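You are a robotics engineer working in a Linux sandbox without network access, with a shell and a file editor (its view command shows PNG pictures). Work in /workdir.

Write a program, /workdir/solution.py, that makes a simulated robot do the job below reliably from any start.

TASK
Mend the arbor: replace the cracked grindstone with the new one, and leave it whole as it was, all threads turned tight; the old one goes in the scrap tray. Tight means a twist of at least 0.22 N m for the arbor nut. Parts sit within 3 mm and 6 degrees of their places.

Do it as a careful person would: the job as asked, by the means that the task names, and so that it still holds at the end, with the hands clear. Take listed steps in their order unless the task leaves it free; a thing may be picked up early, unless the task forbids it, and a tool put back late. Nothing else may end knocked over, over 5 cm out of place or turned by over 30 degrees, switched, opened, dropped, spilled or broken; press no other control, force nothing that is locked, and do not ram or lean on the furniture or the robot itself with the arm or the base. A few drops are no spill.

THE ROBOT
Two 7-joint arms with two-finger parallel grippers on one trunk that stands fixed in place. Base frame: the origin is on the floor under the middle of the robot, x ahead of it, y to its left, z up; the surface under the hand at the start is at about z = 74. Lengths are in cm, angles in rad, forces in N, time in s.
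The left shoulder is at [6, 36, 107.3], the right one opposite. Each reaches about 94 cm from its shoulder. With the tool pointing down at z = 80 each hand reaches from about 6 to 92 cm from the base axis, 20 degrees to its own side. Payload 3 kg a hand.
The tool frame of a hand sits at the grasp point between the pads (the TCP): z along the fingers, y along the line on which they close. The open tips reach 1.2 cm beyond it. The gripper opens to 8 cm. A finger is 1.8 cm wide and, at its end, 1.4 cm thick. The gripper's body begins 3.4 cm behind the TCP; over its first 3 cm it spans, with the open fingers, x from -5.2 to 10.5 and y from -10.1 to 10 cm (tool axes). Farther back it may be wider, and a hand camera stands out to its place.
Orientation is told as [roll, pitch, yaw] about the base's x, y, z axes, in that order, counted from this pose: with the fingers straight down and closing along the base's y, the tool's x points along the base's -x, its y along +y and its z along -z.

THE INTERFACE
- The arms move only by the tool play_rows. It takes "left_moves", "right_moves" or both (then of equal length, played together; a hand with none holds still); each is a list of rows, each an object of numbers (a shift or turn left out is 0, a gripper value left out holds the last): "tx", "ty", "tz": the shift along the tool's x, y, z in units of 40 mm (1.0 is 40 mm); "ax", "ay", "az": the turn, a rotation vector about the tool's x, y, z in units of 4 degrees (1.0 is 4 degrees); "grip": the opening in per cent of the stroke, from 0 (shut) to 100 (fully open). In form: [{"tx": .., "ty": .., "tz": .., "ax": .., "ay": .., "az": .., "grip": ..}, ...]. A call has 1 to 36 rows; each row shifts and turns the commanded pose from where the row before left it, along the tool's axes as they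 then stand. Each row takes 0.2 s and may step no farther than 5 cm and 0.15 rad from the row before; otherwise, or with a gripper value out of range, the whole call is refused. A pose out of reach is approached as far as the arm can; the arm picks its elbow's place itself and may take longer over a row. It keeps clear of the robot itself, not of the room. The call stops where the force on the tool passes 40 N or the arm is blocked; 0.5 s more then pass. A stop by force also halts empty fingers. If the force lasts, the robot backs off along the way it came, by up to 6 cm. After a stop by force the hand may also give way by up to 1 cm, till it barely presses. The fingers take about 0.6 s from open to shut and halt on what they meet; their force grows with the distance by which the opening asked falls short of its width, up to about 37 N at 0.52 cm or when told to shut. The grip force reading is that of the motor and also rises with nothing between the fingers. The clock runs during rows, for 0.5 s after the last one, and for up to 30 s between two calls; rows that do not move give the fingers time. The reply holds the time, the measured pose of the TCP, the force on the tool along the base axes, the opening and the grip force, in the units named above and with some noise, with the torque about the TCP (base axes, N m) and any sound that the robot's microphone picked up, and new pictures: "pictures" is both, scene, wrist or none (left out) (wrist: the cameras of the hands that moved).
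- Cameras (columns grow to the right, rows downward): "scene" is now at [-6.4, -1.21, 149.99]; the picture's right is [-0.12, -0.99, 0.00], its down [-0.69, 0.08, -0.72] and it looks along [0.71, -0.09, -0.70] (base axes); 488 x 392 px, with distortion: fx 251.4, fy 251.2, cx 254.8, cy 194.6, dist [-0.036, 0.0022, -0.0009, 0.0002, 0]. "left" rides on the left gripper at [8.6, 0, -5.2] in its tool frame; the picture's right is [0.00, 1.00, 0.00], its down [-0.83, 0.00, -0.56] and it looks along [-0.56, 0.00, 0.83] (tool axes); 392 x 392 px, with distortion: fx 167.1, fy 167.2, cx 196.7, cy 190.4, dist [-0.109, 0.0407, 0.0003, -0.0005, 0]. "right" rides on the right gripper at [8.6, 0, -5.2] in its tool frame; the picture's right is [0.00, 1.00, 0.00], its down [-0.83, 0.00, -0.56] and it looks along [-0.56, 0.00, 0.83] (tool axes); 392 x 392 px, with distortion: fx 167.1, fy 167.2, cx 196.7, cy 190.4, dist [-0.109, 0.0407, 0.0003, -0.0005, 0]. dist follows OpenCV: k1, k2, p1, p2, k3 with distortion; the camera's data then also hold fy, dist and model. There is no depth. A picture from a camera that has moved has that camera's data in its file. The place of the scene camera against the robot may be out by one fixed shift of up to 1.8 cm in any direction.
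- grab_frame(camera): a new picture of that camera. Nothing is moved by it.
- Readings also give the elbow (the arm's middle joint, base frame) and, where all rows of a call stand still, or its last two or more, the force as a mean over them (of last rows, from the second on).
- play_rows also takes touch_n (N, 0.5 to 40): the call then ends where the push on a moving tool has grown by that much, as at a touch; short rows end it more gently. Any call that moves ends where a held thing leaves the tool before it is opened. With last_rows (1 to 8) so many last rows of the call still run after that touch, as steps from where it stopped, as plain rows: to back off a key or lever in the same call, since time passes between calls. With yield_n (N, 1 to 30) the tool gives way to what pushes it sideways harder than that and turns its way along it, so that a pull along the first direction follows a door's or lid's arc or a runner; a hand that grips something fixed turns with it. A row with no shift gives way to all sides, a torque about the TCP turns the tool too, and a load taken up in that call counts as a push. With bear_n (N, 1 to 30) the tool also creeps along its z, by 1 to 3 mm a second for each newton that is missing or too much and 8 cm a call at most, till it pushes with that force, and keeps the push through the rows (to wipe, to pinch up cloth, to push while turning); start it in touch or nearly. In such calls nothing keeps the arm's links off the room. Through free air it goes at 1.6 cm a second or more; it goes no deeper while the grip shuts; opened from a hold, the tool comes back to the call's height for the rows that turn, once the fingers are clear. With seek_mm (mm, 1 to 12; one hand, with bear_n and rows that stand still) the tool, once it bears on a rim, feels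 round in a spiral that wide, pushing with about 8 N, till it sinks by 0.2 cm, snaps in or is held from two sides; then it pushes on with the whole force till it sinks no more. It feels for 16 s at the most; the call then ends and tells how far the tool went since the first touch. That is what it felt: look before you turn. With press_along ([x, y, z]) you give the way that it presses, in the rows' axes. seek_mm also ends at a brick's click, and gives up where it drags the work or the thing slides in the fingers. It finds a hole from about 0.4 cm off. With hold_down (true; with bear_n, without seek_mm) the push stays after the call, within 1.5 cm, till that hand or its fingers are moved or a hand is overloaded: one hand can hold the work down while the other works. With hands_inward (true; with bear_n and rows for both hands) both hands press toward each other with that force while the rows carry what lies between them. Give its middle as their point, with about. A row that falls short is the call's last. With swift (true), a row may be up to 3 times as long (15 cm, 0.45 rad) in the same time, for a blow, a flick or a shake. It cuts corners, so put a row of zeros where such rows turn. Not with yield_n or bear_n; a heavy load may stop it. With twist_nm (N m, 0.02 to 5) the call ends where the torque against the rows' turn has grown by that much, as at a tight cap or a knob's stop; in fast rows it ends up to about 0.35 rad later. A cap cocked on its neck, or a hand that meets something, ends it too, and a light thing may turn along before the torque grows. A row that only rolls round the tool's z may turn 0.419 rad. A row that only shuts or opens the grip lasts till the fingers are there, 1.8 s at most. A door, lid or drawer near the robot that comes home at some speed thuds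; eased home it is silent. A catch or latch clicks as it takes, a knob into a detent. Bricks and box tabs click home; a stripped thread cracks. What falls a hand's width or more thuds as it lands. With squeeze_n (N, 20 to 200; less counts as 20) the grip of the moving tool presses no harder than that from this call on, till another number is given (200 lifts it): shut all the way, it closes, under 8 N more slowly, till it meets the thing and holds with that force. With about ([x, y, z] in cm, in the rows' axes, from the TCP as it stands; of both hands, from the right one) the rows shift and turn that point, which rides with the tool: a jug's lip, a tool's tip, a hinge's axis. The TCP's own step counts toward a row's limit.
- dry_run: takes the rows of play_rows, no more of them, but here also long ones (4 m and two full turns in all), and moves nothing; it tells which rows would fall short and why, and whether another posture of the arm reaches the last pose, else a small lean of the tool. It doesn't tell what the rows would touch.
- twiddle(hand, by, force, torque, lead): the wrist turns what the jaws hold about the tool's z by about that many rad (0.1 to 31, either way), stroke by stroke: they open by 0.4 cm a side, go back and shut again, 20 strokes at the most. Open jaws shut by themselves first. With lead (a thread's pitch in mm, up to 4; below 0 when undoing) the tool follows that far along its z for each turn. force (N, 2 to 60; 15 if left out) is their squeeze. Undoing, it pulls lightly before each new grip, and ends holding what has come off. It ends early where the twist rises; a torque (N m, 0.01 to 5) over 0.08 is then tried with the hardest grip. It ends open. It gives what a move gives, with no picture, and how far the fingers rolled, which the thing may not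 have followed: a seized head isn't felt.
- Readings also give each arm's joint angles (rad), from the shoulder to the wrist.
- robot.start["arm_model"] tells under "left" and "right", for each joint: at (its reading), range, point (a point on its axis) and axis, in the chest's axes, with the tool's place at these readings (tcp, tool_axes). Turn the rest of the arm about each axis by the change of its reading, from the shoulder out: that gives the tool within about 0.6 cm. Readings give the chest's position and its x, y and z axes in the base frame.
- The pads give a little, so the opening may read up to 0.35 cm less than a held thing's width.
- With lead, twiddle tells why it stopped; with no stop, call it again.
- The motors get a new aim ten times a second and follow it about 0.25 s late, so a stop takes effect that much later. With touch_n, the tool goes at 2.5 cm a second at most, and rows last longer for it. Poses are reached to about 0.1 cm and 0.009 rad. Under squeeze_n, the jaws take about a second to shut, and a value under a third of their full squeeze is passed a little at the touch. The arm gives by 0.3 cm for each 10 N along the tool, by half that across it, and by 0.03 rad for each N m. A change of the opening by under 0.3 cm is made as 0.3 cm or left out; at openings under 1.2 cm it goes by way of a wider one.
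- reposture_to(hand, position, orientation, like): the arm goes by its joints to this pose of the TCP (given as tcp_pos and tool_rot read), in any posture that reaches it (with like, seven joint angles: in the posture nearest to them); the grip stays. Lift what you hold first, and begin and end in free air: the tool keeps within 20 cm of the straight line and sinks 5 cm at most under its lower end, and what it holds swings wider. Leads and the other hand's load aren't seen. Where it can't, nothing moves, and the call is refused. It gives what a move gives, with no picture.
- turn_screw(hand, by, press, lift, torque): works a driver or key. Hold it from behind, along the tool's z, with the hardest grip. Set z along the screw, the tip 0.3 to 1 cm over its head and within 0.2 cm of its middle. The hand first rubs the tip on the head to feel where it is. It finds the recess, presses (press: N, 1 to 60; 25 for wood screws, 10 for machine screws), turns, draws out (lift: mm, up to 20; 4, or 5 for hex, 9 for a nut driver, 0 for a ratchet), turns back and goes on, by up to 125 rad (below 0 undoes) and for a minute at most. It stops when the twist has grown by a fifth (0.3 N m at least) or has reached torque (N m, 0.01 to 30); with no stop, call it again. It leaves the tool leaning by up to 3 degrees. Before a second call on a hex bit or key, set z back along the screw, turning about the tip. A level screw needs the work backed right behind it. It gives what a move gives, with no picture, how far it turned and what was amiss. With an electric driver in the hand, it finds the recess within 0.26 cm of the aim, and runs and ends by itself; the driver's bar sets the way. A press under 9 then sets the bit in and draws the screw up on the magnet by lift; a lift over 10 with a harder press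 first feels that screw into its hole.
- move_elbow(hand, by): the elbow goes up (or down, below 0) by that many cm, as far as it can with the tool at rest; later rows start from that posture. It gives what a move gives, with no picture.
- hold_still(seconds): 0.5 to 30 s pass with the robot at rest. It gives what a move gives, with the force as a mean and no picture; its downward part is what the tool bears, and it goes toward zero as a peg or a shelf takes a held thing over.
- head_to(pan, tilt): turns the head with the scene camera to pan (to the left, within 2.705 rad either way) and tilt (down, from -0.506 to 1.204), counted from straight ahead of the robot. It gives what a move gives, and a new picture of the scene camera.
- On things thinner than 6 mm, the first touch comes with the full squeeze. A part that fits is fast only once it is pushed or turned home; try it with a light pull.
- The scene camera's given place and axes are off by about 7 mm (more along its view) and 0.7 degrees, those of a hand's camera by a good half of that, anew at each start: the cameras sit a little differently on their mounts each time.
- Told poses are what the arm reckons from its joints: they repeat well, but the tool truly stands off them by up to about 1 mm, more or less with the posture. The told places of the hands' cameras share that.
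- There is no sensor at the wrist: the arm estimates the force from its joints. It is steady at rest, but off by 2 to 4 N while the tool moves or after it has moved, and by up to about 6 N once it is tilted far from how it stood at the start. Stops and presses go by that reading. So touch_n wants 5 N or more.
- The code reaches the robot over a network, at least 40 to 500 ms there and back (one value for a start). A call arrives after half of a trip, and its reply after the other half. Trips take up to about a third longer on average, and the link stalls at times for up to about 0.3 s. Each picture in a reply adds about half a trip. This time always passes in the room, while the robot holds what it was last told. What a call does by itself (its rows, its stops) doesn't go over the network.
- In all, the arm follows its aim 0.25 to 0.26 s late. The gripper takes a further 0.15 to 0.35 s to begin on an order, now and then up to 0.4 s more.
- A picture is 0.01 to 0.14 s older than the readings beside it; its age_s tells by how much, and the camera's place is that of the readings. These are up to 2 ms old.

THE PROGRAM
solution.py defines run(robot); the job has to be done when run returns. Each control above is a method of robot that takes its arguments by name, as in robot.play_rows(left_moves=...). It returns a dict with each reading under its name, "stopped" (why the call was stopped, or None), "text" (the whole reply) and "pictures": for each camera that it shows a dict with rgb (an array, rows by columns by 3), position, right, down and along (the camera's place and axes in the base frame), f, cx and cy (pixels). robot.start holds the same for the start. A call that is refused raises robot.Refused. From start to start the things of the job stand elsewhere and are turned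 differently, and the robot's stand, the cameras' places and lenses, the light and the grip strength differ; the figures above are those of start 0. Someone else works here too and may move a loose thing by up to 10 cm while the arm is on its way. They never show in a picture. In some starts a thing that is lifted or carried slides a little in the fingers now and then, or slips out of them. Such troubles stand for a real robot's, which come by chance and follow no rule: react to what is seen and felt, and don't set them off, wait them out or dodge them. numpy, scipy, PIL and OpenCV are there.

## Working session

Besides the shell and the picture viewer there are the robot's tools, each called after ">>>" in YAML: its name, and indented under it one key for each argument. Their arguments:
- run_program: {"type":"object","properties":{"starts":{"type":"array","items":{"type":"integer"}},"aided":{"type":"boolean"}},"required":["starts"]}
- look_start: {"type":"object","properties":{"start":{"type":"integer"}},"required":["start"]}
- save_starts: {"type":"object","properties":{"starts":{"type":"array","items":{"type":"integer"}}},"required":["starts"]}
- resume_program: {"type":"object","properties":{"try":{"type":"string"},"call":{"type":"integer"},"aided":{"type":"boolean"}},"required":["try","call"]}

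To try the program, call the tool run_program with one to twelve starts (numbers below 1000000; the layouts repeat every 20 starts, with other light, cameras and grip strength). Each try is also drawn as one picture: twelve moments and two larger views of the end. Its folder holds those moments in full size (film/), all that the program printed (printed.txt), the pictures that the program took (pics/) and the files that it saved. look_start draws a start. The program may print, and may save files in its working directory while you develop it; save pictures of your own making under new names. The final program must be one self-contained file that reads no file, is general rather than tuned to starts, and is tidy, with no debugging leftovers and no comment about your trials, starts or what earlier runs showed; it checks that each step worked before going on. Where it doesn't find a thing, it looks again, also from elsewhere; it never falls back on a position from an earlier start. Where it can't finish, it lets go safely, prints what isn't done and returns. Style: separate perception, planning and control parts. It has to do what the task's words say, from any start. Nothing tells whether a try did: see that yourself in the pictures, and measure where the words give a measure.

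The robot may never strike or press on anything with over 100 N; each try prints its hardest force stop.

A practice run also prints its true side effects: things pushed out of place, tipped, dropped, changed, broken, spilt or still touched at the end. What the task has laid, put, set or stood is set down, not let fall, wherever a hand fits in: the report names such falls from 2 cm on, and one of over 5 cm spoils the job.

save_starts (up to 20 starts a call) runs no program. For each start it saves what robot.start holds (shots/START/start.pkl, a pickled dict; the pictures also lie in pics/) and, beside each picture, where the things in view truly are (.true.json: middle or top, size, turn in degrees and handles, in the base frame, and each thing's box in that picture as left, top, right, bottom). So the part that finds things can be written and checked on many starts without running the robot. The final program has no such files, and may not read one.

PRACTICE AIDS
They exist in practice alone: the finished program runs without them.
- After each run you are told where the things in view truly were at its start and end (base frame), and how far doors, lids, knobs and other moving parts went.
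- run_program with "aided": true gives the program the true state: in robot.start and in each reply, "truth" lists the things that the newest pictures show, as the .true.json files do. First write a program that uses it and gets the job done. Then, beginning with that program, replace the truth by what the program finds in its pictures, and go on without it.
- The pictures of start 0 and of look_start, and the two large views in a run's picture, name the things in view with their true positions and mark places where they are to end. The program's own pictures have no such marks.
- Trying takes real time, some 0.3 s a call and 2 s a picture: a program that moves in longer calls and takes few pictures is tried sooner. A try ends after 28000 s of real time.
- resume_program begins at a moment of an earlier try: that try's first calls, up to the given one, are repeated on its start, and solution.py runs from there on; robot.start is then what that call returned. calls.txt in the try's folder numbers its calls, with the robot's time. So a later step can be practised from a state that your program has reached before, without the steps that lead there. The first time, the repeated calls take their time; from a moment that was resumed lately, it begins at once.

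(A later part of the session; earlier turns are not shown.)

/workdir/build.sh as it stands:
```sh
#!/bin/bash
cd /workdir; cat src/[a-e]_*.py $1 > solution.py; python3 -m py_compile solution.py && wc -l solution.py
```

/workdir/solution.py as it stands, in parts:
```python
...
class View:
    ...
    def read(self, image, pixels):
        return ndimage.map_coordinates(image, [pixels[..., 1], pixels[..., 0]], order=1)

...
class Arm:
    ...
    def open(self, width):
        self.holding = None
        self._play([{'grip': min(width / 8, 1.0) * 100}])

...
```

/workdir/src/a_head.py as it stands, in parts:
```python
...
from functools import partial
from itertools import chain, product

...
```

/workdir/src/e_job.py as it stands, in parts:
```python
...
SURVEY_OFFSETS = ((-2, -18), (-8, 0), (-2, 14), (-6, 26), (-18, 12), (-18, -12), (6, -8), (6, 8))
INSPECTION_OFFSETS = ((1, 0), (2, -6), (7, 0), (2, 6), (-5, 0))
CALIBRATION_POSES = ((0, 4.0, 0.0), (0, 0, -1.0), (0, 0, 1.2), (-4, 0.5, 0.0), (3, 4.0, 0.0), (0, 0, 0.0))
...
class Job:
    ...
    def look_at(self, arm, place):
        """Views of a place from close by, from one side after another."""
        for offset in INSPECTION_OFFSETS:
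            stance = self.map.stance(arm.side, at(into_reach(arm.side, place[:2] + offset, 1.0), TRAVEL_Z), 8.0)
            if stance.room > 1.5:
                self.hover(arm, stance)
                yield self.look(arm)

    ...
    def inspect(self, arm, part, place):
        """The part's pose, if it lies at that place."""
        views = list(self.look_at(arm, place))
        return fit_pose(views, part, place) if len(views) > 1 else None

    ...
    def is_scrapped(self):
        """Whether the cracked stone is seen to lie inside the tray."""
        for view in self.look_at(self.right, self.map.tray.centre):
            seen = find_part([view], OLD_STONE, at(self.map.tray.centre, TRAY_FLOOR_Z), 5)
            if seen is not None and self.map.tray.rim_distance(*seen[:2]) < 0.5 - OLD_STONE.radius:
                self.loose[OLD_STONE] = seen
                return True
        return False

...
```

```bash
cd /workdir; cat src/b_percept.py; cat dev/trace.py dev/sum.sh
```

```text
# ======================================================================================================
# Perception
# ======================================================================================================

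class View:
    """A picture with its camera's place, and its colours judged against the green of the bench."""

    def __init__(self, picture, mount=None):
        self.picture = picture
        self.remount(np.zeros(6) if mount is None else mount)
        rgb = picture['rgb'].astype(np.float32)
        self.tones = np.log(cv2.GaussianBlur(rgb, (0, 0), 0.6) + 12)
        log = np.log(cv2.GaussianBlur(rgb, (0, 0), 0.8) + 4)
        green = log[..., 1] - (log[..., 0] + log[..., 2]) / 2
        warm = (log[..., 0] - log[..., 2]) / 2
        likely_bench = (green > 0.07) & (np.abs(warm) < 0.2)
        self.light = log.max(axis=2)
        if likely_bench.mean() > 0.02:
            green += 0.13 - np.median(green[likely_bench])
            warm -= np.median(warm[likely_bench])
            self.light -= np.median(self.light[likely_bench])
        dark = (self.light < -0.6) & (green < 0.065) & (green > -0.3) & (warm > -0.11)
        masks = {'bench': (green > 0.065) & (np.abs(warm) < 0.15),
                 'grey': (np.abs(green) < 0.075) & (np.abs(warm) < 0.2) | dark,
                 'brass': (warm > 0.3) & (green > 0.08),
                 'blue': warm < -0.11,
                 'red': (warm > 0.2) & (green < -0.2)}
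        masks.update(ground=masks['bench'] | masks['red'], any=np.ones(green.shape))
        self.colours = {name: mask.astype(np.float32) for name, mask in masks.items()}

    def remount(self, mount):
        """Correct the camera's told place by a shift and a turn in its own axes."""
        axes = np.array([self.picture[key] for key in ('right', 'down', 'along')], float).T
        self.position = np.array(self.picture['position'], float) + axes @ mount[:3]
        self.axes = axes @ Rotation.from_rotvec(mount[3:]).as_matrix()

    def project(self, points):
        """Pixel columns and rows of points; those that the camera cannot see land far outside."""
        local = (np.asarray(points, float) - self.position) @ self.axes
        depth = np.maximum(local[..., 2], 1e-3)
        x, y = local[..., 0] / depth, local[..., 1] / depth
        k1, k2, p1, p2, k3 = self.picture['dist']
        r2 = np.minimum(x * x + y * y, 4.0)
        gain = 1 + r2 * (k1 + r2 * (k2 + r2 * k3))
        column = self.picture['f'] * (x * gain + 2 * p1 * x * y + p2 * (r2 + 2 * x * x)) + self.picture['cx']
        row = self.picture['fy'] * (y * gain + p1 * (r2 + 2 * y * y) + 2 * p2 * x * y) + self.picture['cy']
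        return np.where((r2 < 4.0)[..., None], np.stack([column, row], axis=-1), -1e4)

    def read(self, image, pixels):
        return ndimage.map_coordinates(image, [pixels[..., 1], pixels[..., 0]], order=1)

    def shows(self, colour, points):
        """1 where the points have that colour in the picture, else 0."""
        return self.read(self.colours[colour], self.project(points))

    def circle(self, centres, radius, count=24, normals=UP, far_rise=0.0):
        """Circles round the centres, begun towards the camera; their far halves may be raised along the normals."""
        centres, normals = np.asarray(centres, float)[..., None, :], normals[..., None, :]
        angles = (np.arange(count)[:, None] + 0.5) * 2 * np.pi / count
        across = np.cross(normals, self.position - centres)
        across /= np.linalg.norm(across, axis=-1, keepdims=True) + 1e-9
        spokes = np.cos(angles) * np.cross(across, normals) + np.sin(angles) * across
        return centres + radius * spokes + far_rise * (np.cos(angles) < 0) * normals

    def share(self, colour, *circle, **options):
        """How much of each circle has that colour."""
        return self.shows(colour, self.circle(*circle, **options)).mean(axis=-1)

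    def edges(self, *circle):
        """How strong an edge the picture shows at each point of the circles, from 0 to 1."""
        pixels = self.project(self.circle(*circle))
        along = np.roll(pixels, 1, axis=-2) - np.roll(pixels, -1, axis=-2)
        along /= np.linalg.norm(along, axis=-1, keepdims=True) + 1e-9
        across = along[..., ::-1] * (1, -1)
        step = np.maximum(self.step(pixels, across) - self.step(pixels, along), 0)
        return step / (step + 0.3)

    def step(self, pixels, way):
        """How much the colour changes at the pixels along that way."""
        return np.linalg.norm([self.read(tone, pixels + way) - self.read(tone, pixels - way)
                               for tone in np.moveaxis(self.tones, -1, 0)], axis=0)


def grid(middle, half_widths, spacing):
    """Points round the middle, as far as the three half widths."""
    ticks = [np.arange(-round(half / spacing), round(half / spacing) + 1) * spacing for half in half_widths]
    return np.asarray(middle, float) + np.stack(np.meshgrid(*ticks, indexing='ij'), axis=-1)


def outline_match(view, part, places, normals=UP):
    """How well the rims of the part, with its underside at each of the places, fall on edges of the picture."""
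    bevel = 0.035
    top = places + normals * (part.height - bevel)
    foot = view.edges(places + normals * bevel, part.radius - bevel, 40, normals)
    rims = [view.edges(top, part.radius - bevel, 40, normals), foot[..., :9], foot[..., -9:],
            view.edges(top, BORE_RADIUS, 20, normals)]
    if part.label:
        rims.append(view.edges(top + normals * bevel, part.label, 40, normals))
    return np.concatenate(rims, axis=-1).mean(axis=-1)


def silhouette_match(view, part, middles, axes):
    """How well the silhouette of the part is filled with its colour, and how sharply it ends."""
    angles = np.arange(24) * np.pi / 12
    ways = np.stack([np.cos(angles), np.sin(angles)], axis=-1)
    centres = view.project(middles)[..., None, :]
    rims = np.concatenate([view.circle(middles + end * part.height * axes, part.radius - 0.04, 20, axes)
                           for end in (-0.5, 0.5)], axis=-2)
    extents = ((view.project(rims) - centres) @ ways.T).max(axis=-2, keepdims=True)
    border = centres + ways * (extents / np.maximum(ways @ ways.T, 1e-3)).min(axis=-1, keepdims=True)
    inside, outside = (view.read(view.colours[part.colour], border + pixels * ways) for pixels in (-2.0, 3.0))
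    step = view.step(border, ways)
    return np.mean(inside * (1 - 0.5 * outside) * (0.5 + step / (step + 1.0)), axis=-1)


def colour_match(view, part, places):
    """How well the face of the part has its colours at each of the places, with bare ground round it."""
    surround = view.project(view.circle(places, part.radius + 0.6, 12, far_rise=part.height))
    ground_light = np.median(view.read(view.light, surround), axis=-1, keepdims=True)
    match = np.minimum(view.read(view.colours['ground'], surround).mean(axis=-1) / 0.7, 1.0)
    for radius, colour, darkest, lightest in part.face:
        ring = view.project(view.circle(places + (0, 0, part.height), radius, 10))
        light = view.read(view.light, ring) - ground_light
        match = match * (view.read(view.colours[colour], ring) * (darkest < light) * (light < lightest)).mean(axis=-1)
    sight = view.position - places
    return match * (sight[..., 2] > 0.5 * np.linalg.norm(sight, axis=-1))


def fit_outline(view, part, guess, half_widths):
    """The place near the guess where the part's outline fits best, and how well."""
    place, spacing, half_widths = guess, 0.08, np.array(half_widths, float)
    for _ in range(3):
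        places = grid(place, half_widths, spacing).reshape(-1, 3)
        match = outline_match(view, part, places)
        place = places[np.argmax(match)]
        half_widths, spacing = np.minimum(half_widths, spacing), spacing / 3
    return place, float(match.max())


def peaks(scores, places, least, count):
    """The places of the highest local peaks of a map of scores."""
    smooth = ndimage.uniform_filter(scores, 3) + scores
    tops = (smooth == ndimage.maximum_filter(smooth, 9)) & (scores >= least)
    return places[tops][np.argsort(-smooth[tops])[:count]]


def find_part(views, part, near, radius):
    """The middle of the underside of the part, if a view shows it lying flat round that place, else None."""
    places = grid(near, (radius, radius, 0), 0.25)[:, :, 0]
    best, best_score = None, 0.0
    for view in views:
        for guess in peaks(colour_match(view, part, places), places, 0.3, 6):
            place, outline = fit_outline(view, part, guess, (0.55, 0.55, 0))
            colour = colour_match(view, part, place)
            if outline > part.least_outline and colour > 0.4 and outline * colour > best_score:
                best, best_score = place, outline * colour
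    return best


def find_newcomers(views, earlier_views, part, places, possible):
    """Those of the possible places where two views show a blob of the part's colour and size that is new."""
    places = places + (0, 0, 0.7 * part.radius)
    size = np.hypot(part.radius, part.height / 2)

    def blobs(view):
        core, middle, surround = (view.share(part.colour, places, ring, 8, view.axes[:, 2])
                                  for ring in (0.3 * size, 0.65 * size, size + 0.5))
        return ndimage.maximum_filter(np.maximum((core + middle) / 2 - surround, 0), 3)

    now, before = (np.sort([blobs(view) for view in some], axis=0)[-2] for some in (views, earlier_views))
    return peaks((now - ndimage.maximum_filter(before, 3)) * possible, places, 0.25, 8)


def fit_pose(views, part, guess):
    """Middle and axis of the part, lying any way up near the guess, or None if the views don't show it there."""
    def pose(unknowns):
        x, y, lift, tilt, azimuth = unknowns
        middles = np.stack([x, y, BENCH_Z + lift + part.half_depth(tilt)], axis=-1)
        return middles, np.stack([np.sin(tilt) * np.cos(azimuth), np.sin(tilt) * np.sin(azimuth), np.cos(tilt)], -1)

    def mismatch(unknowns):
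        middles, axes = pose(unknowns)
        matches = []
        for view in views:
            normals = axes * np.sign(np.sum((view.position - middles) * axes, axis=-1, keepdims=True))
            matches.append(silhouette_match(view, part, middles, axes)
                           + outline_match(view, part, middles - normals * part.height / 2, normals))
        return -np.sort(matches, axis=0)[len(views) // 3:].mean(axis=0)

    bounds = [(guess[0] - 2, guess[0] + 2), (guess[1] - 2, guess[1] + 2), (0, 2.6), (0, np.pi / 2), (-np.pi, np.pi)]
    fit = optimize.differential_evolution(mismatch, bounds, strategy='randtobest1bin', popsize=50, maxiter=50,
                                          tol=0.002, polish=False, vectorized=True, updating='deferred', seed=0)
    return pose(fit.x) if -fit.fun > 0.85 else None


def is_bare(view, place, radius):
    """Whether the view shows nothing but bench round that place."""
    return np.mean([view.share('bench', place, ring) for ring in np.linspace(0.3, radius, 5)]) > 0.9


def find_arbor(views):
    """Where a brass nut stands over a blue plate with bare bench round it, or None."""
    places = grid((60, 0, BENCH_Z), (45, 60, 0), 0.5)[:, :, 0]
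    best, best_score = None, 0.25
    for view in views:
        nut = view.share('brass', places + (0, 0, NUT.seat + 1.0 - BENCH_Z), 1.1, 8)
        plate = view.share('blue', places + (0, 0, 1.0), 3.0, 16)
        scores = ndimage.uniform_filter(nut * plate * view.share('bench', places, PLATE_REACH + 0.5, 16), 3)
        if scores.max() > best_score:
            best, best_score = places.reshape(-1, 3)[np.argmax(scores), :2], scores.max()
    return best


@dataclass
class Tray:
    centre: np.ndarray
    size: np.ndarray
    yaw: float

    def rim_distance(self, x, y):
        """Distance of places from the tray's outer wall, below zero inside."""
        dx, dy, cos, sin = x - self.centre[0], y - self.centre[1], np.cos(self.yaw), np.sin(self.yaw)
        return np.maximum(np.abs(dx * cos + dy * sin) - self.size[0] / 2,
                          np.abs(dy * cos - dx * sin) - self.size[1] / 2)


def find_tray(views, near, radius, tolerance=1.0):
    """The red tray, from the view that shows its footprint most nearly whole, or None."""
    places = grid(at(near, BENCH_Z + 0.1), (radius, radius, 0), 0.2)[:, :, 0]
    best, least_error = None, tolerance
    for view in views:
        outlines, _ = cv2.findContours(view.colours['red'].astype(np.uint8), cv2.RETR_EXTERNAL, cv2.CHAIN_APPROX_NONE)
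        for outline in outlines:
            if cv2.contourArea(outline) < 300:
                continue
            hull = cv2.fillConvexPoly(np.zeros_like(view.light), cv2.convexHull(outline), 1.0)
            inside = np.all([view.read(hull, view.project(places + (0, 0, z))) > 0.5
                             for z in (0, TRAY_HEIGHT - 0.2)], axis=0)
            if inside.any():
                centre, size, angle = cv2.minAreaRect(places[inside][:, :2].astype(np.float32))
                error = np.abs(np.sort(size) - np.sort(TRAY_SIZE)).max()
                if error < least_error:
                    best, least_error = Tray(np.array(centre), np.array(size), np.radians(angle)), error
    return best


def calibrate(views, part, guess):
    """How a hand's camera really sits and where the part is, from views at several yaws; None if they disagree."""
    mount, place = np.zeros(6), np.array(guess, float)
    middle = np.array([0, 0, part.height / 2])

    def misfit(unknowns, pixels):
        errors = []
        for view, pixel in zip(views, pixels):
            view.remount(unknowns[:6])
            errors.extend(view.project(at(unknowns[6:], place[2]) + middle) - pixel)
        return np.concatenate([errors, unknowns[:3] / 0.8, unknowns[3:6] / 0.016])

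    for half_width in (1.6, 0.5, 0.2):
        sightings = [fit_outline(view, part, place, (half_width, half_width, 0)) for view in views]
        pixels = [view.project(seen + middle) for view, (seen, _) in zip(views, sightings)]
        fit = optimize.least_squares(misfit, [*mount, *place[:2]], args=(pixels,), loss='soft_l1', f_scale=0.5,
                                     x_scale='jac')
        mount, place = fit.x[:6], at(fit.x[6:], place[2])
        errors = np.abs(misfit(fit.x, pixels)[:-6])
    if np.median([match for _, match in sightings]) < part.least_outline or errors.mean() > 0.8:
        return None
    return mount, place


def felt_centre(*poses):
    """The middle of a fixed round thing, from two poses (position, axes) of a hand that grips it."""
    normals = np.array([axes[:2, 1] for _, axes in poses])
    return np.linalg.solve(normals, [normal @ position[:2] for normal, (position, _) in zip(normals, poses)])


# ---- dev trace (logging only) ----
import pickle, sys, builtins, time, traceback
LOG=[]; _F=open('notes.txt','w'); np.set_printoptions(suppress=True,precision=2,linewidth=200)
CALLS=[0]
def note(*a): builtins.print(CALLS[0],*a,file=_F,flush=True)
def _short(x):
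    if isinstance(x,Part): return x.name
    if isinstance(x,Arm): return x.side
    if isinstance(x,View): return 'view'
    if isinstance(x,(list,tuple)): return '['+','.join(_short(y) for y in x)+']'
    if isinstance(x,(float,np.floating)): return '%.2f'%x
    if isinstance(x,Tray): return 'Tray%s%s'%(x.centre,x.size)
    if isinstance(x,Stance): return 'Stance%s yaw %.1f lean %.2f open %.1f room %.1f'%(x.tcp,x.yaw,x.lean,x.opening,x.room)
    if callable(x): return 'fn'
    return str(x)
def _wrap(f,name,skip=0,enter=False):
    def g(*a,**k):
        if enter: note('>',name,*map(_short,a[skip:]))
        try: r=f(*a,**k)
        except Exception as e:
            if isinstance(e,(Slipped,Trouble)) and not getattr(e,'told',0):
                e.told=1; note('!!',type(e).__name__,e,'in',name,[(A.side,A.position,A.gap,A.reading['stopped']) for A in (JOB.right,JOB.left)])
            raise
        if not enter: note('  ',name,*map(_short,a[skip:]),'->',_short(r))
        return r
    return g
for n in ('find_part','find_arbor','calibrate','is_bare','fit_pose'): globals()[n]=_wrap(globals()[n],n,1)
for n in ('carry','search_for','retrieve','screw_on','scrap','survey'): setattr(Job,n,_wrap(getattr(Job,n),n,1,True))
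for n in ('hover','lift_off','take_level','lay','put_on','nut_is_home','is_scrapped'): setattr(Job,n,_wrap(getattr(Job,n),n,1))
for n in ('lower','seek'): setattr(Arm,n,_wrap(getattr(Arm,n),n,1))
find_newcomers=(lambda f:lambda *a:(lambda r:(note('   newcomers',r[:,:2].round(1).tolist()),r)[1])(f(*a)))(find_newcomers)
_de=optimize.differential_evolution
def de(*a,**k):
    r=_de(*a,**k); note('   de %.2f'%-r.fun,r.x); return r
optimize.differential_evolution=de
_look=Arm.look
def look(self):
    v=_look(self); q=dict(v.picture); q['rgb']=cv2.imencode('.png',q['rgb'])[1]; f=sys._getframe(1)
    LOG.append(dict(pic=q,truth=self.reading.get('truth'),tag=f.f_code.co_name,part=getattr(f.f_locals.get('part'),'name',None),side=self.side,tcp=self.position,axes=self.axes,gap=self.gap,holding=self.holding and self.holding.name,t=self.reading['t'],mount=self.mount,call=CALLS[0]))
    return v
Arm.look=look
_take=Arm._take_reading
def take(self,r):
    CALLS[0]+=1
    if GR and sys._getframe(2).f_code.co_name=='move' and sys._getframe(3).f_code.co_name=='turn_nut_down': GR[-1]=(r['right_grasp_force'],r['right_moment'][2])
    if r['stopped'] and 'as much as was asked' not in r['stopped'] and 'torque grew' not in r['stopped']: note('   STOP',r['stopped'][:90],r[self.side+'_tcp_pos'])
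    if 'heard' in r['text']: note('   ',[x for x in r['text'].split('\n') if 'heard' in x])
    ELBOW[0]=min(ELBOW[0],r['right_elbow'][1])
    h=self.holding
    try: _take(self,r)
    except Slipped as e:
        e.told=1; note('!! slip',h.name,self.position-at(JOB.axis,74),'gap',self.gap,[f.name for f in traceback.extract_stack()[-7:-2]]); raise
ELBOW=[0]
Arm._take_reading=take
_open=Arm.open
def open_(self,w):
    _open(self,w); n=sys._getframe(1).f_code.co_name
    if n=='put_on': note('   rel',self.position-at(JOB.axis,0),_nut(self))
Arm.open=open_
def _nut(A):
    return [(t['centre'][2],t['yaw']) for t in A.reading.get('truth') or [] if t['name']=='arbor nut']
_co=Arm.close_on
def co(self,part,level=True):
    r=_co(self,part,level)
    if not level or (not r): note('   close_on',part.name,level,'gap %.2f'%self.gap,'->',r)
    return r
Arm.close_on=co
_tn=Job.turn_nut_down
def tn(self,**tw):
    GR.append([]); r=_tn(self,**tw); STROKES.append('%s%.1f'%('F' if r else '.',STROKE[1]-self.right.yaw)); return r
STROKES=[]; GR=[]
Job.turn_nut_down=tn
_fit=fit_outline
def fit_outline(*a):
    r=_fit(*a)
    if sys._getframe(1).f_code.co_name=='nut_is_home': note('   nut seen',r,_nut(JOB.right))
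    return r
_init=Job.__init__
def init(self,robot):
    global JOB; JOB=self; _init(self,robot)
Job.__init__=init
_run=run
def run(robot):
    try: _run(robot)
    finally:
        note('strokes',*STROKES); note('END twist',*[g[1] for g in GR[-7:] if g],'grasp',GR[-1:] and GR[-1][:1]); note('END',JOB.right.reading['t'],'elbow',ELBOW,'cpu',time.process_time()); pickle.dump(dict(log=LOG,axis=JOB.axis),open('log.pkl','wb'))
#!/bin/bash
# short digest of a batch: dev/sum.sh 030
cd /workdir; for d in runs/$1_*; do echo "== $d: $(cat $d/printed.txt | tail -1 | cut -c1-120)"; grep -E "##|!!|STOP|search_for|retrieve|fit_pose|strokes|END|False$|heard" $d/notes.txt | grep -v "hover\|seek ->\|it sank and bears\|left the tool; the commanded pose is now the \[" | sed 's/\(\.2\.2 \)\{3,\}/... /g' | cut -c1-${2:-150}; done
```

```bash
cd /workdir; grep -h " de " runs/03[3-9]_*/notes.txt runs/04*/notes.txt | awk '{print $3}' | sort -n | tr '\n' ' '; echo; grep -B3 -A6 " de \(0\.[89]\|1\.0\)" runs/03[3-9]_*/notes.txt runs/04*/notes.txt | cut -c1-190 | head -70
```

```text
0.18 0.23 0.23 0.24 0.29 0.30 0.30 0.32 0.38 0.42 0.44 0.46 0.51 0.52 0.54 0.59 0.62 0.64 0.69 0.69 0.70 0.73 0.74 0.74 0.75 0.75 0.75 0.76 0.77 0.79 0.80 0.81 0.81 0.82 0.83 0.84 0.85 0.86 0.86 0.88 0.90 0.92 0.92 0.92 0.93 0.95 0.95 1.01 1.07 1.16 1.18 1.20 1.22 1.27 1.31 1.33 1.34 1.35 1.36 1.40 1.48 1.51 1.53 1.56 1.56 1.57 1.61 1.61 1.62 1.63 1.63 1.64 1.65 1.65 1.65 1.65 1.66 1.66 1.66 1.66 1.67 1.67 1.68 1.68 1.69 1.70 1.71 1.79 1.86 
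runs/036_start28/notes.txt-192    hover right Stance[76.01 -7.   91.1 ] yaw 0.0 lean 0.00 open 8.0 room 3.3 -> None
runs/036_start28/notes.txt-194    hover right Stance[71.01 -1.   91.1 ] yaw 0.0 lean 0.00 open 8.0 room 7.0 -> None
runs/036_start28/notes.txt-196    hover right Stance[64.01 -7.   91.1 ] yaw 0.0 lean 0.00 open 8.0 room 11.2 -> None
runs/036_start28/notes.txt:197    de 1.07 [68.46 -7.32  0.03  1.31 -0.15]
runs/036_start28/notes.txt-197    fit_pose spacer sleeve [69.01 -7.   74.77] -> [[68.46 -7.32 75.28],[ 0.95 -0.15  0.26]]
runs/036_start28/notes.txt-197 ## truth [] rel [-8.04  3.65] Stance[69.05 -7.38 75.58] yaw -0.1 lean 0.00 open 3.6 room 0.2
runs/036_start28/notes.txt-197 > retrieve right spacer sleeve [68.46 -7.32 75.28] [ 0.95 -0.15  0.26]
runs/036_start28/notes.txt-199    hover right Stance[69.05 -7.38 75.58] yaw -0.1 lean 0.00 open 3.6 room 0.2 -> None
runs/036_start28/notes.txt-202    lower 75.58 -> 0.14
runs/036_start28/notes.txt-203    close_on spacer sleeve False gap 2.11 -> True
--
runs/036_start28/notes.txt-598    hover right Stance[67.01 -2.5  91.1 ] yaw 0.0 lean 0.00 open 8.0 room 9.2 -> None
runs/036_start28/notes.txt-600    hover right Stance[62.01  3.5  91.1 ] yaw 0.0 lean 0.00 open 8.0 room 12.9 -> None
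runs/036_start28/notes.txt-602    hover right Stance[55.01 -2.5  91.1 ] yaw 0.0 lean 0.00 open 8.0 room 12.9 -> None
runs/036_start28/notes.txt:603    de 0.90 [59.77 -4.24  0.02  1.26  0.01]
runs/036_start28/notes.txt-603    fit_pose spacer sleeve [60.01 -2.5  74.77] -> [[59.77 -4.24 75.28],[0.95 0.   0.3 ]]
runs/036_start28/notes.txt-603 ## truth [] rel [-16.72   6.73] Stance[59.17 -4.24 75.67] yaw 0.0 lean 0.42 open 3.6 room -0.1
runs/036_start28/notes.txt-603 > retrieve right spacer sleeve [59.77 -4.24 75.28] [0.95 0.   0.3 ]
runs/036_start28/notes.txt-605    hover right Stance[59.17 -4.24 75.67] yaw 0.0 lean 0.42 open 3.6 room -0.1 -> None
runs/036_start28/notes.txt-607    lower 75.67 -> 2.33
runs/036_start28/notes.txt-609    close_on spacer sleeve False gap 0.00 -> False
--
runs/036_start28/notes.txt-627    hover right Stance[67.01 -2.   91.1 ] yaw 0.0 lean 0.00 open 8.0 room 9.3 -> None
runs/036_start28/notes.txt-629    hover right Stance[62.01  4.   91.1 ] yaw 0.0 lean 0.00 open 8.0 room 12.9 -> None
runs/036_start28/notes.txt-631    hover right Stance[55.01 -2.   91.1 ] yaw 0.0 lean 0.00 open 8.0 room 12.9 -> None
runs/036_start28/notes.txt:632    de 0.92 [60.02 -3.81  0.01  1.25 -0.02]
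runs/036_start28/notes.txt-632    fit_pose spacer sleeve [60.01 -2.   74.77] -> [[60.02 -3.81 75.27],[ 0.95 -0.02  0.32]]
runs/036_start28/notes.txt-632 ## truth [] rel [-16.47   7.17] Stance[59.42 -3.81 75.66] yaw 0.0 lean 0.42 open 3.6 room -0.3
runs/036_start28/notes.txt-632 > retrieve right spacer sleeve [60.02 -3.81 75.27] [ 0.95 -0.02  0.32]
runs/036_start28/notes.txt-634    hover right Stance[59.42 -3.81 75.66] yaw 0.0 lean 0.42 open 3.6 room -0.3 -> None
runs/036_start28/notes.txt-636    lower 75.66 -> 2.44
runs/036_start28/notes.txt-638    close_on spacer sleeve False gap 0.00 -> False
--
runs/036_start28/notes.txt-664    hover right Stance[67.51 -2.   91.1 ] yaw 0.0 lean 0.00 open 8.0 room 9.0 -> None
runs/036_start28/notes.txt-668    hover right Stance[62.51  4.   91.1 ] yaw 0.0 lean 0.00 open 8.0 room 12.9 -> None
runs/036_start28/notes.txt-670    hover right Stance[55.51 -2.   91.1 ] yaw 0.0 lean 0.00 open 8.0 room 12.9 -> None
runs/036_start28/notes.txt:671    de 0.93 [60.21 -3.54  0.01  1.26 -0.  ]
runs/036_start28/notes.txt-671    fit_pose spacer sleeve [60.51 -2.   74.77] -> [[60.21 -3.54 75.28],[ 0.95 -0.    0.31]]
runs/036_start28/notes.txt-671 ## truth [] rel [-16.28   7.43] Stance[59.61 -3.54 75.67] yaw 0.0 lean 0.42 open 3.6 room -0.5
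runs/036_start28/notes.txt-671 > retrieve right spacer sleeve [60.21 -3.54 75.28] [ 0.95 -0.    0.31]
runs/036_start28/notes.txt-673    hover right Stance[59.61 -3.54 75.67] yaw 0.0 lean 0.42 open 3.6 room -0.5 -> None
runs/036_start28/notes.txt-675    lower 75.67 -> 2.40
runs/036_start28/notes.txt-677    close_on spacer sleeve False gap 0.00 -> False
--
runs/036_start28/notes.txt-705    hover right Stance[67.51 -2.   91.1 ] yaw 0.0 lean 0.00 open 8.0 room 9.0 -> None
runs/036_start28/notes.txt-707    hover right Stance[62.51  4.   91.1 ] yaw 0.0 lean 0.00 open 8.0 room 12.9 -> None
runs/036_start28/notes.txt-709    hover right Stance[55.51 -2.   91.1 ] yaw 0.0 lean 0.00 open 8.0 room 12.9 -> None
runs/036_start28/notes.txt:710    de 0.92 [60.4  -3.49  0.04  1.25  0.01]
runs/036_start28/notes.txt-710    fit_pose spacer sleeve [60.51 -2.   74.77] -> [[60.4  -3.49 75.3 ],[0.95 0.01 0.31]]
runs/036_start28/notes.txt-710 ## truth [] rel [-16.1    7.49] Stance[59.8  -3.49 75.69] yaw 0.0 lean 0.42 open 3.6 room -0.7
runs/036_start28/notes.txt-710 > retrieve right spacer sleeve [60.4  -3.49 75.3 ] [0.95 0.01 0.31]
runs/036_start28/notes.txt-712    hover right Stance[59.8  -3.49 75.69] yaw 0.0 lean 0.42 open 3.6 room -0.7 -> None
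runs/036_start28/notes.txt-714    lower 75.69 -> 2.32
runs/036_start28/notes.txt-716    close_on spacer sleeve False gap 0.00 -> False
--
runs/036_start28/notes.txt-742    hover right Stance[67.51 -1.5  91.1 ] yaw 0.0 lean 0.00 open 8.0 room 9.1 -> None
runs/036_start28/notes.txt-746    hover right Stance[62.51  4.5  91.1 ] yaw 0.0 lean 0.00 open 8.0 room 12.9 -> None
runs/036_start28/notes.txt-748    hover right Stance[55.51 -1.5  91.1 ] yaw 0.0 lean 0.00 open 8.0 room 12.9 -> None
runs/036_start28/notes.txt:749    de 0.95 [60.68 -3.32  0.03  1.24  0.01]
runs/036_start28/notes.txt-749    fit_pose spacer sleeve [60.51 -1.5  74.77] -> [[60.68 -3.32 75.3 ],[0.95 0.01 0.33]]
runs/036_start28/notes.txt-749 ## truth [] rel [-15.81   7.65] Stance[61.28 -3.32 75.6 ] yaw 0.0 lean 0.00 open 3.6 room -0.7
runs/036_start28/notes.txt-749 > retrieve right spacer sleeve [60.68 -3.32 75.3 ] [0.95 0.01 0.33]
runs/036_start28/notes.txt-750    hover right Stance[61.28 -3.32 75.6 ] yaw 0.0 lean 0.00 open 3.6 room -0.7 -> None
runs/036_start28/notes.txt-752    lower 75.60 -> 2.50
runs/036_start28/notes.txt-754    close_on spacer sleeve False gap 0.00 -> False
--
runs/036_start28/notes.txt-923    hover left Stance[67.01 -4.   91.1 ] yaw 0.0 lean 0.00 open 8.0 room 8.9 -> None
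runs/036_start28/notes.txt-927    hover left Stance[62.01  2.   91.1 ] yaw 0.0 lean 0.00 open 8.0 room 12.9 -> None
runs/036_start28/notes.txt-931    hover left Stance[55.01 -4.   91.1 ] yaw 0.0 lean 0.00 open 8.0 room 12.9 -> None
runs/036_start28/notes.txt:932    de 1.01 [60.22 -3.64  0.03  1.21  0.06]
```

```bash
cd /workdir; python3 - <<'E'
import re
p='src/e_job.py'; s=open(p).read()
s=s.replace("INSPECTION_OFFSETS = ((1, 0), (2, -6), (7, 0), (2, 6), (-5, 0))","INSPECTION_OFFSETS = ((1, 0), (2, -6), (7, 0), (2, 6), (-5, 0), (6, -11), (6, 11), (0, -11), (0, 11))")
s=s.replace("views = list(self.look_at(arm, place))","views = list(islice(self.look_at(arm, place), 5))")
s=s.replace("for view in self.look_at(self.right, self.map.tray.centre):","for view in islice(self.look_at(self.right, self.map.tray.centre), 5):")
open(p,'w').write(s)
p='src/a_head.py'; s=open(p).read()
s=s.replace("from itertools import chain, product","from itertools import chain, islice, product")
open(p,'w').write(s)
E
grep -n "islice\|INSPECTION_OFF" src/*.py; ./build.sh; tail -18 solution.py; md5sum solution.py
```

```text
src/a_head.py:10:from itertools import chain, islice, product
src/e_job.py:12:INSPECTION_OFFSETS = ((1, 0), (2, -6), (7, 0), (2, 6), (-5, 0), (6, -11), (6, 11), (0, -11), (0, 11))
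src/e_job.py:84:        for offset in INSPECTION_OFFSETS:
src/e_job.py:153:        views = list(islice(self.look_at(arm, place), 5))
src/e_job.py:305:        for view in islice(self.look_at(self.right, self.map.tray.centre), 5):
1138 solution.py
                    arm.lower(BENCH_Z + part.grip, overshoot=0.8)
                if arm.gap < 7.0:
                    arm.open(arm.gap + 1.2)
                arm.rise(TRAVEL_Z)


def run(robot):
    job = Job(robot)
    steps = job.steps()
    try:
        while steps:
            steps[0][1]()
            del steps[0]
    except (Trouble, Slipped, robot.Refused) as trouble:
        job.let_go()
        print(f'Stopped: {trouble}. Not done: ' + '; '.join(name for name, _ in steps) + '.')
    else:
        print('The arbor is mended.')
3b0d6896568d7fde38bdc278e163b9dd  solution.py
```

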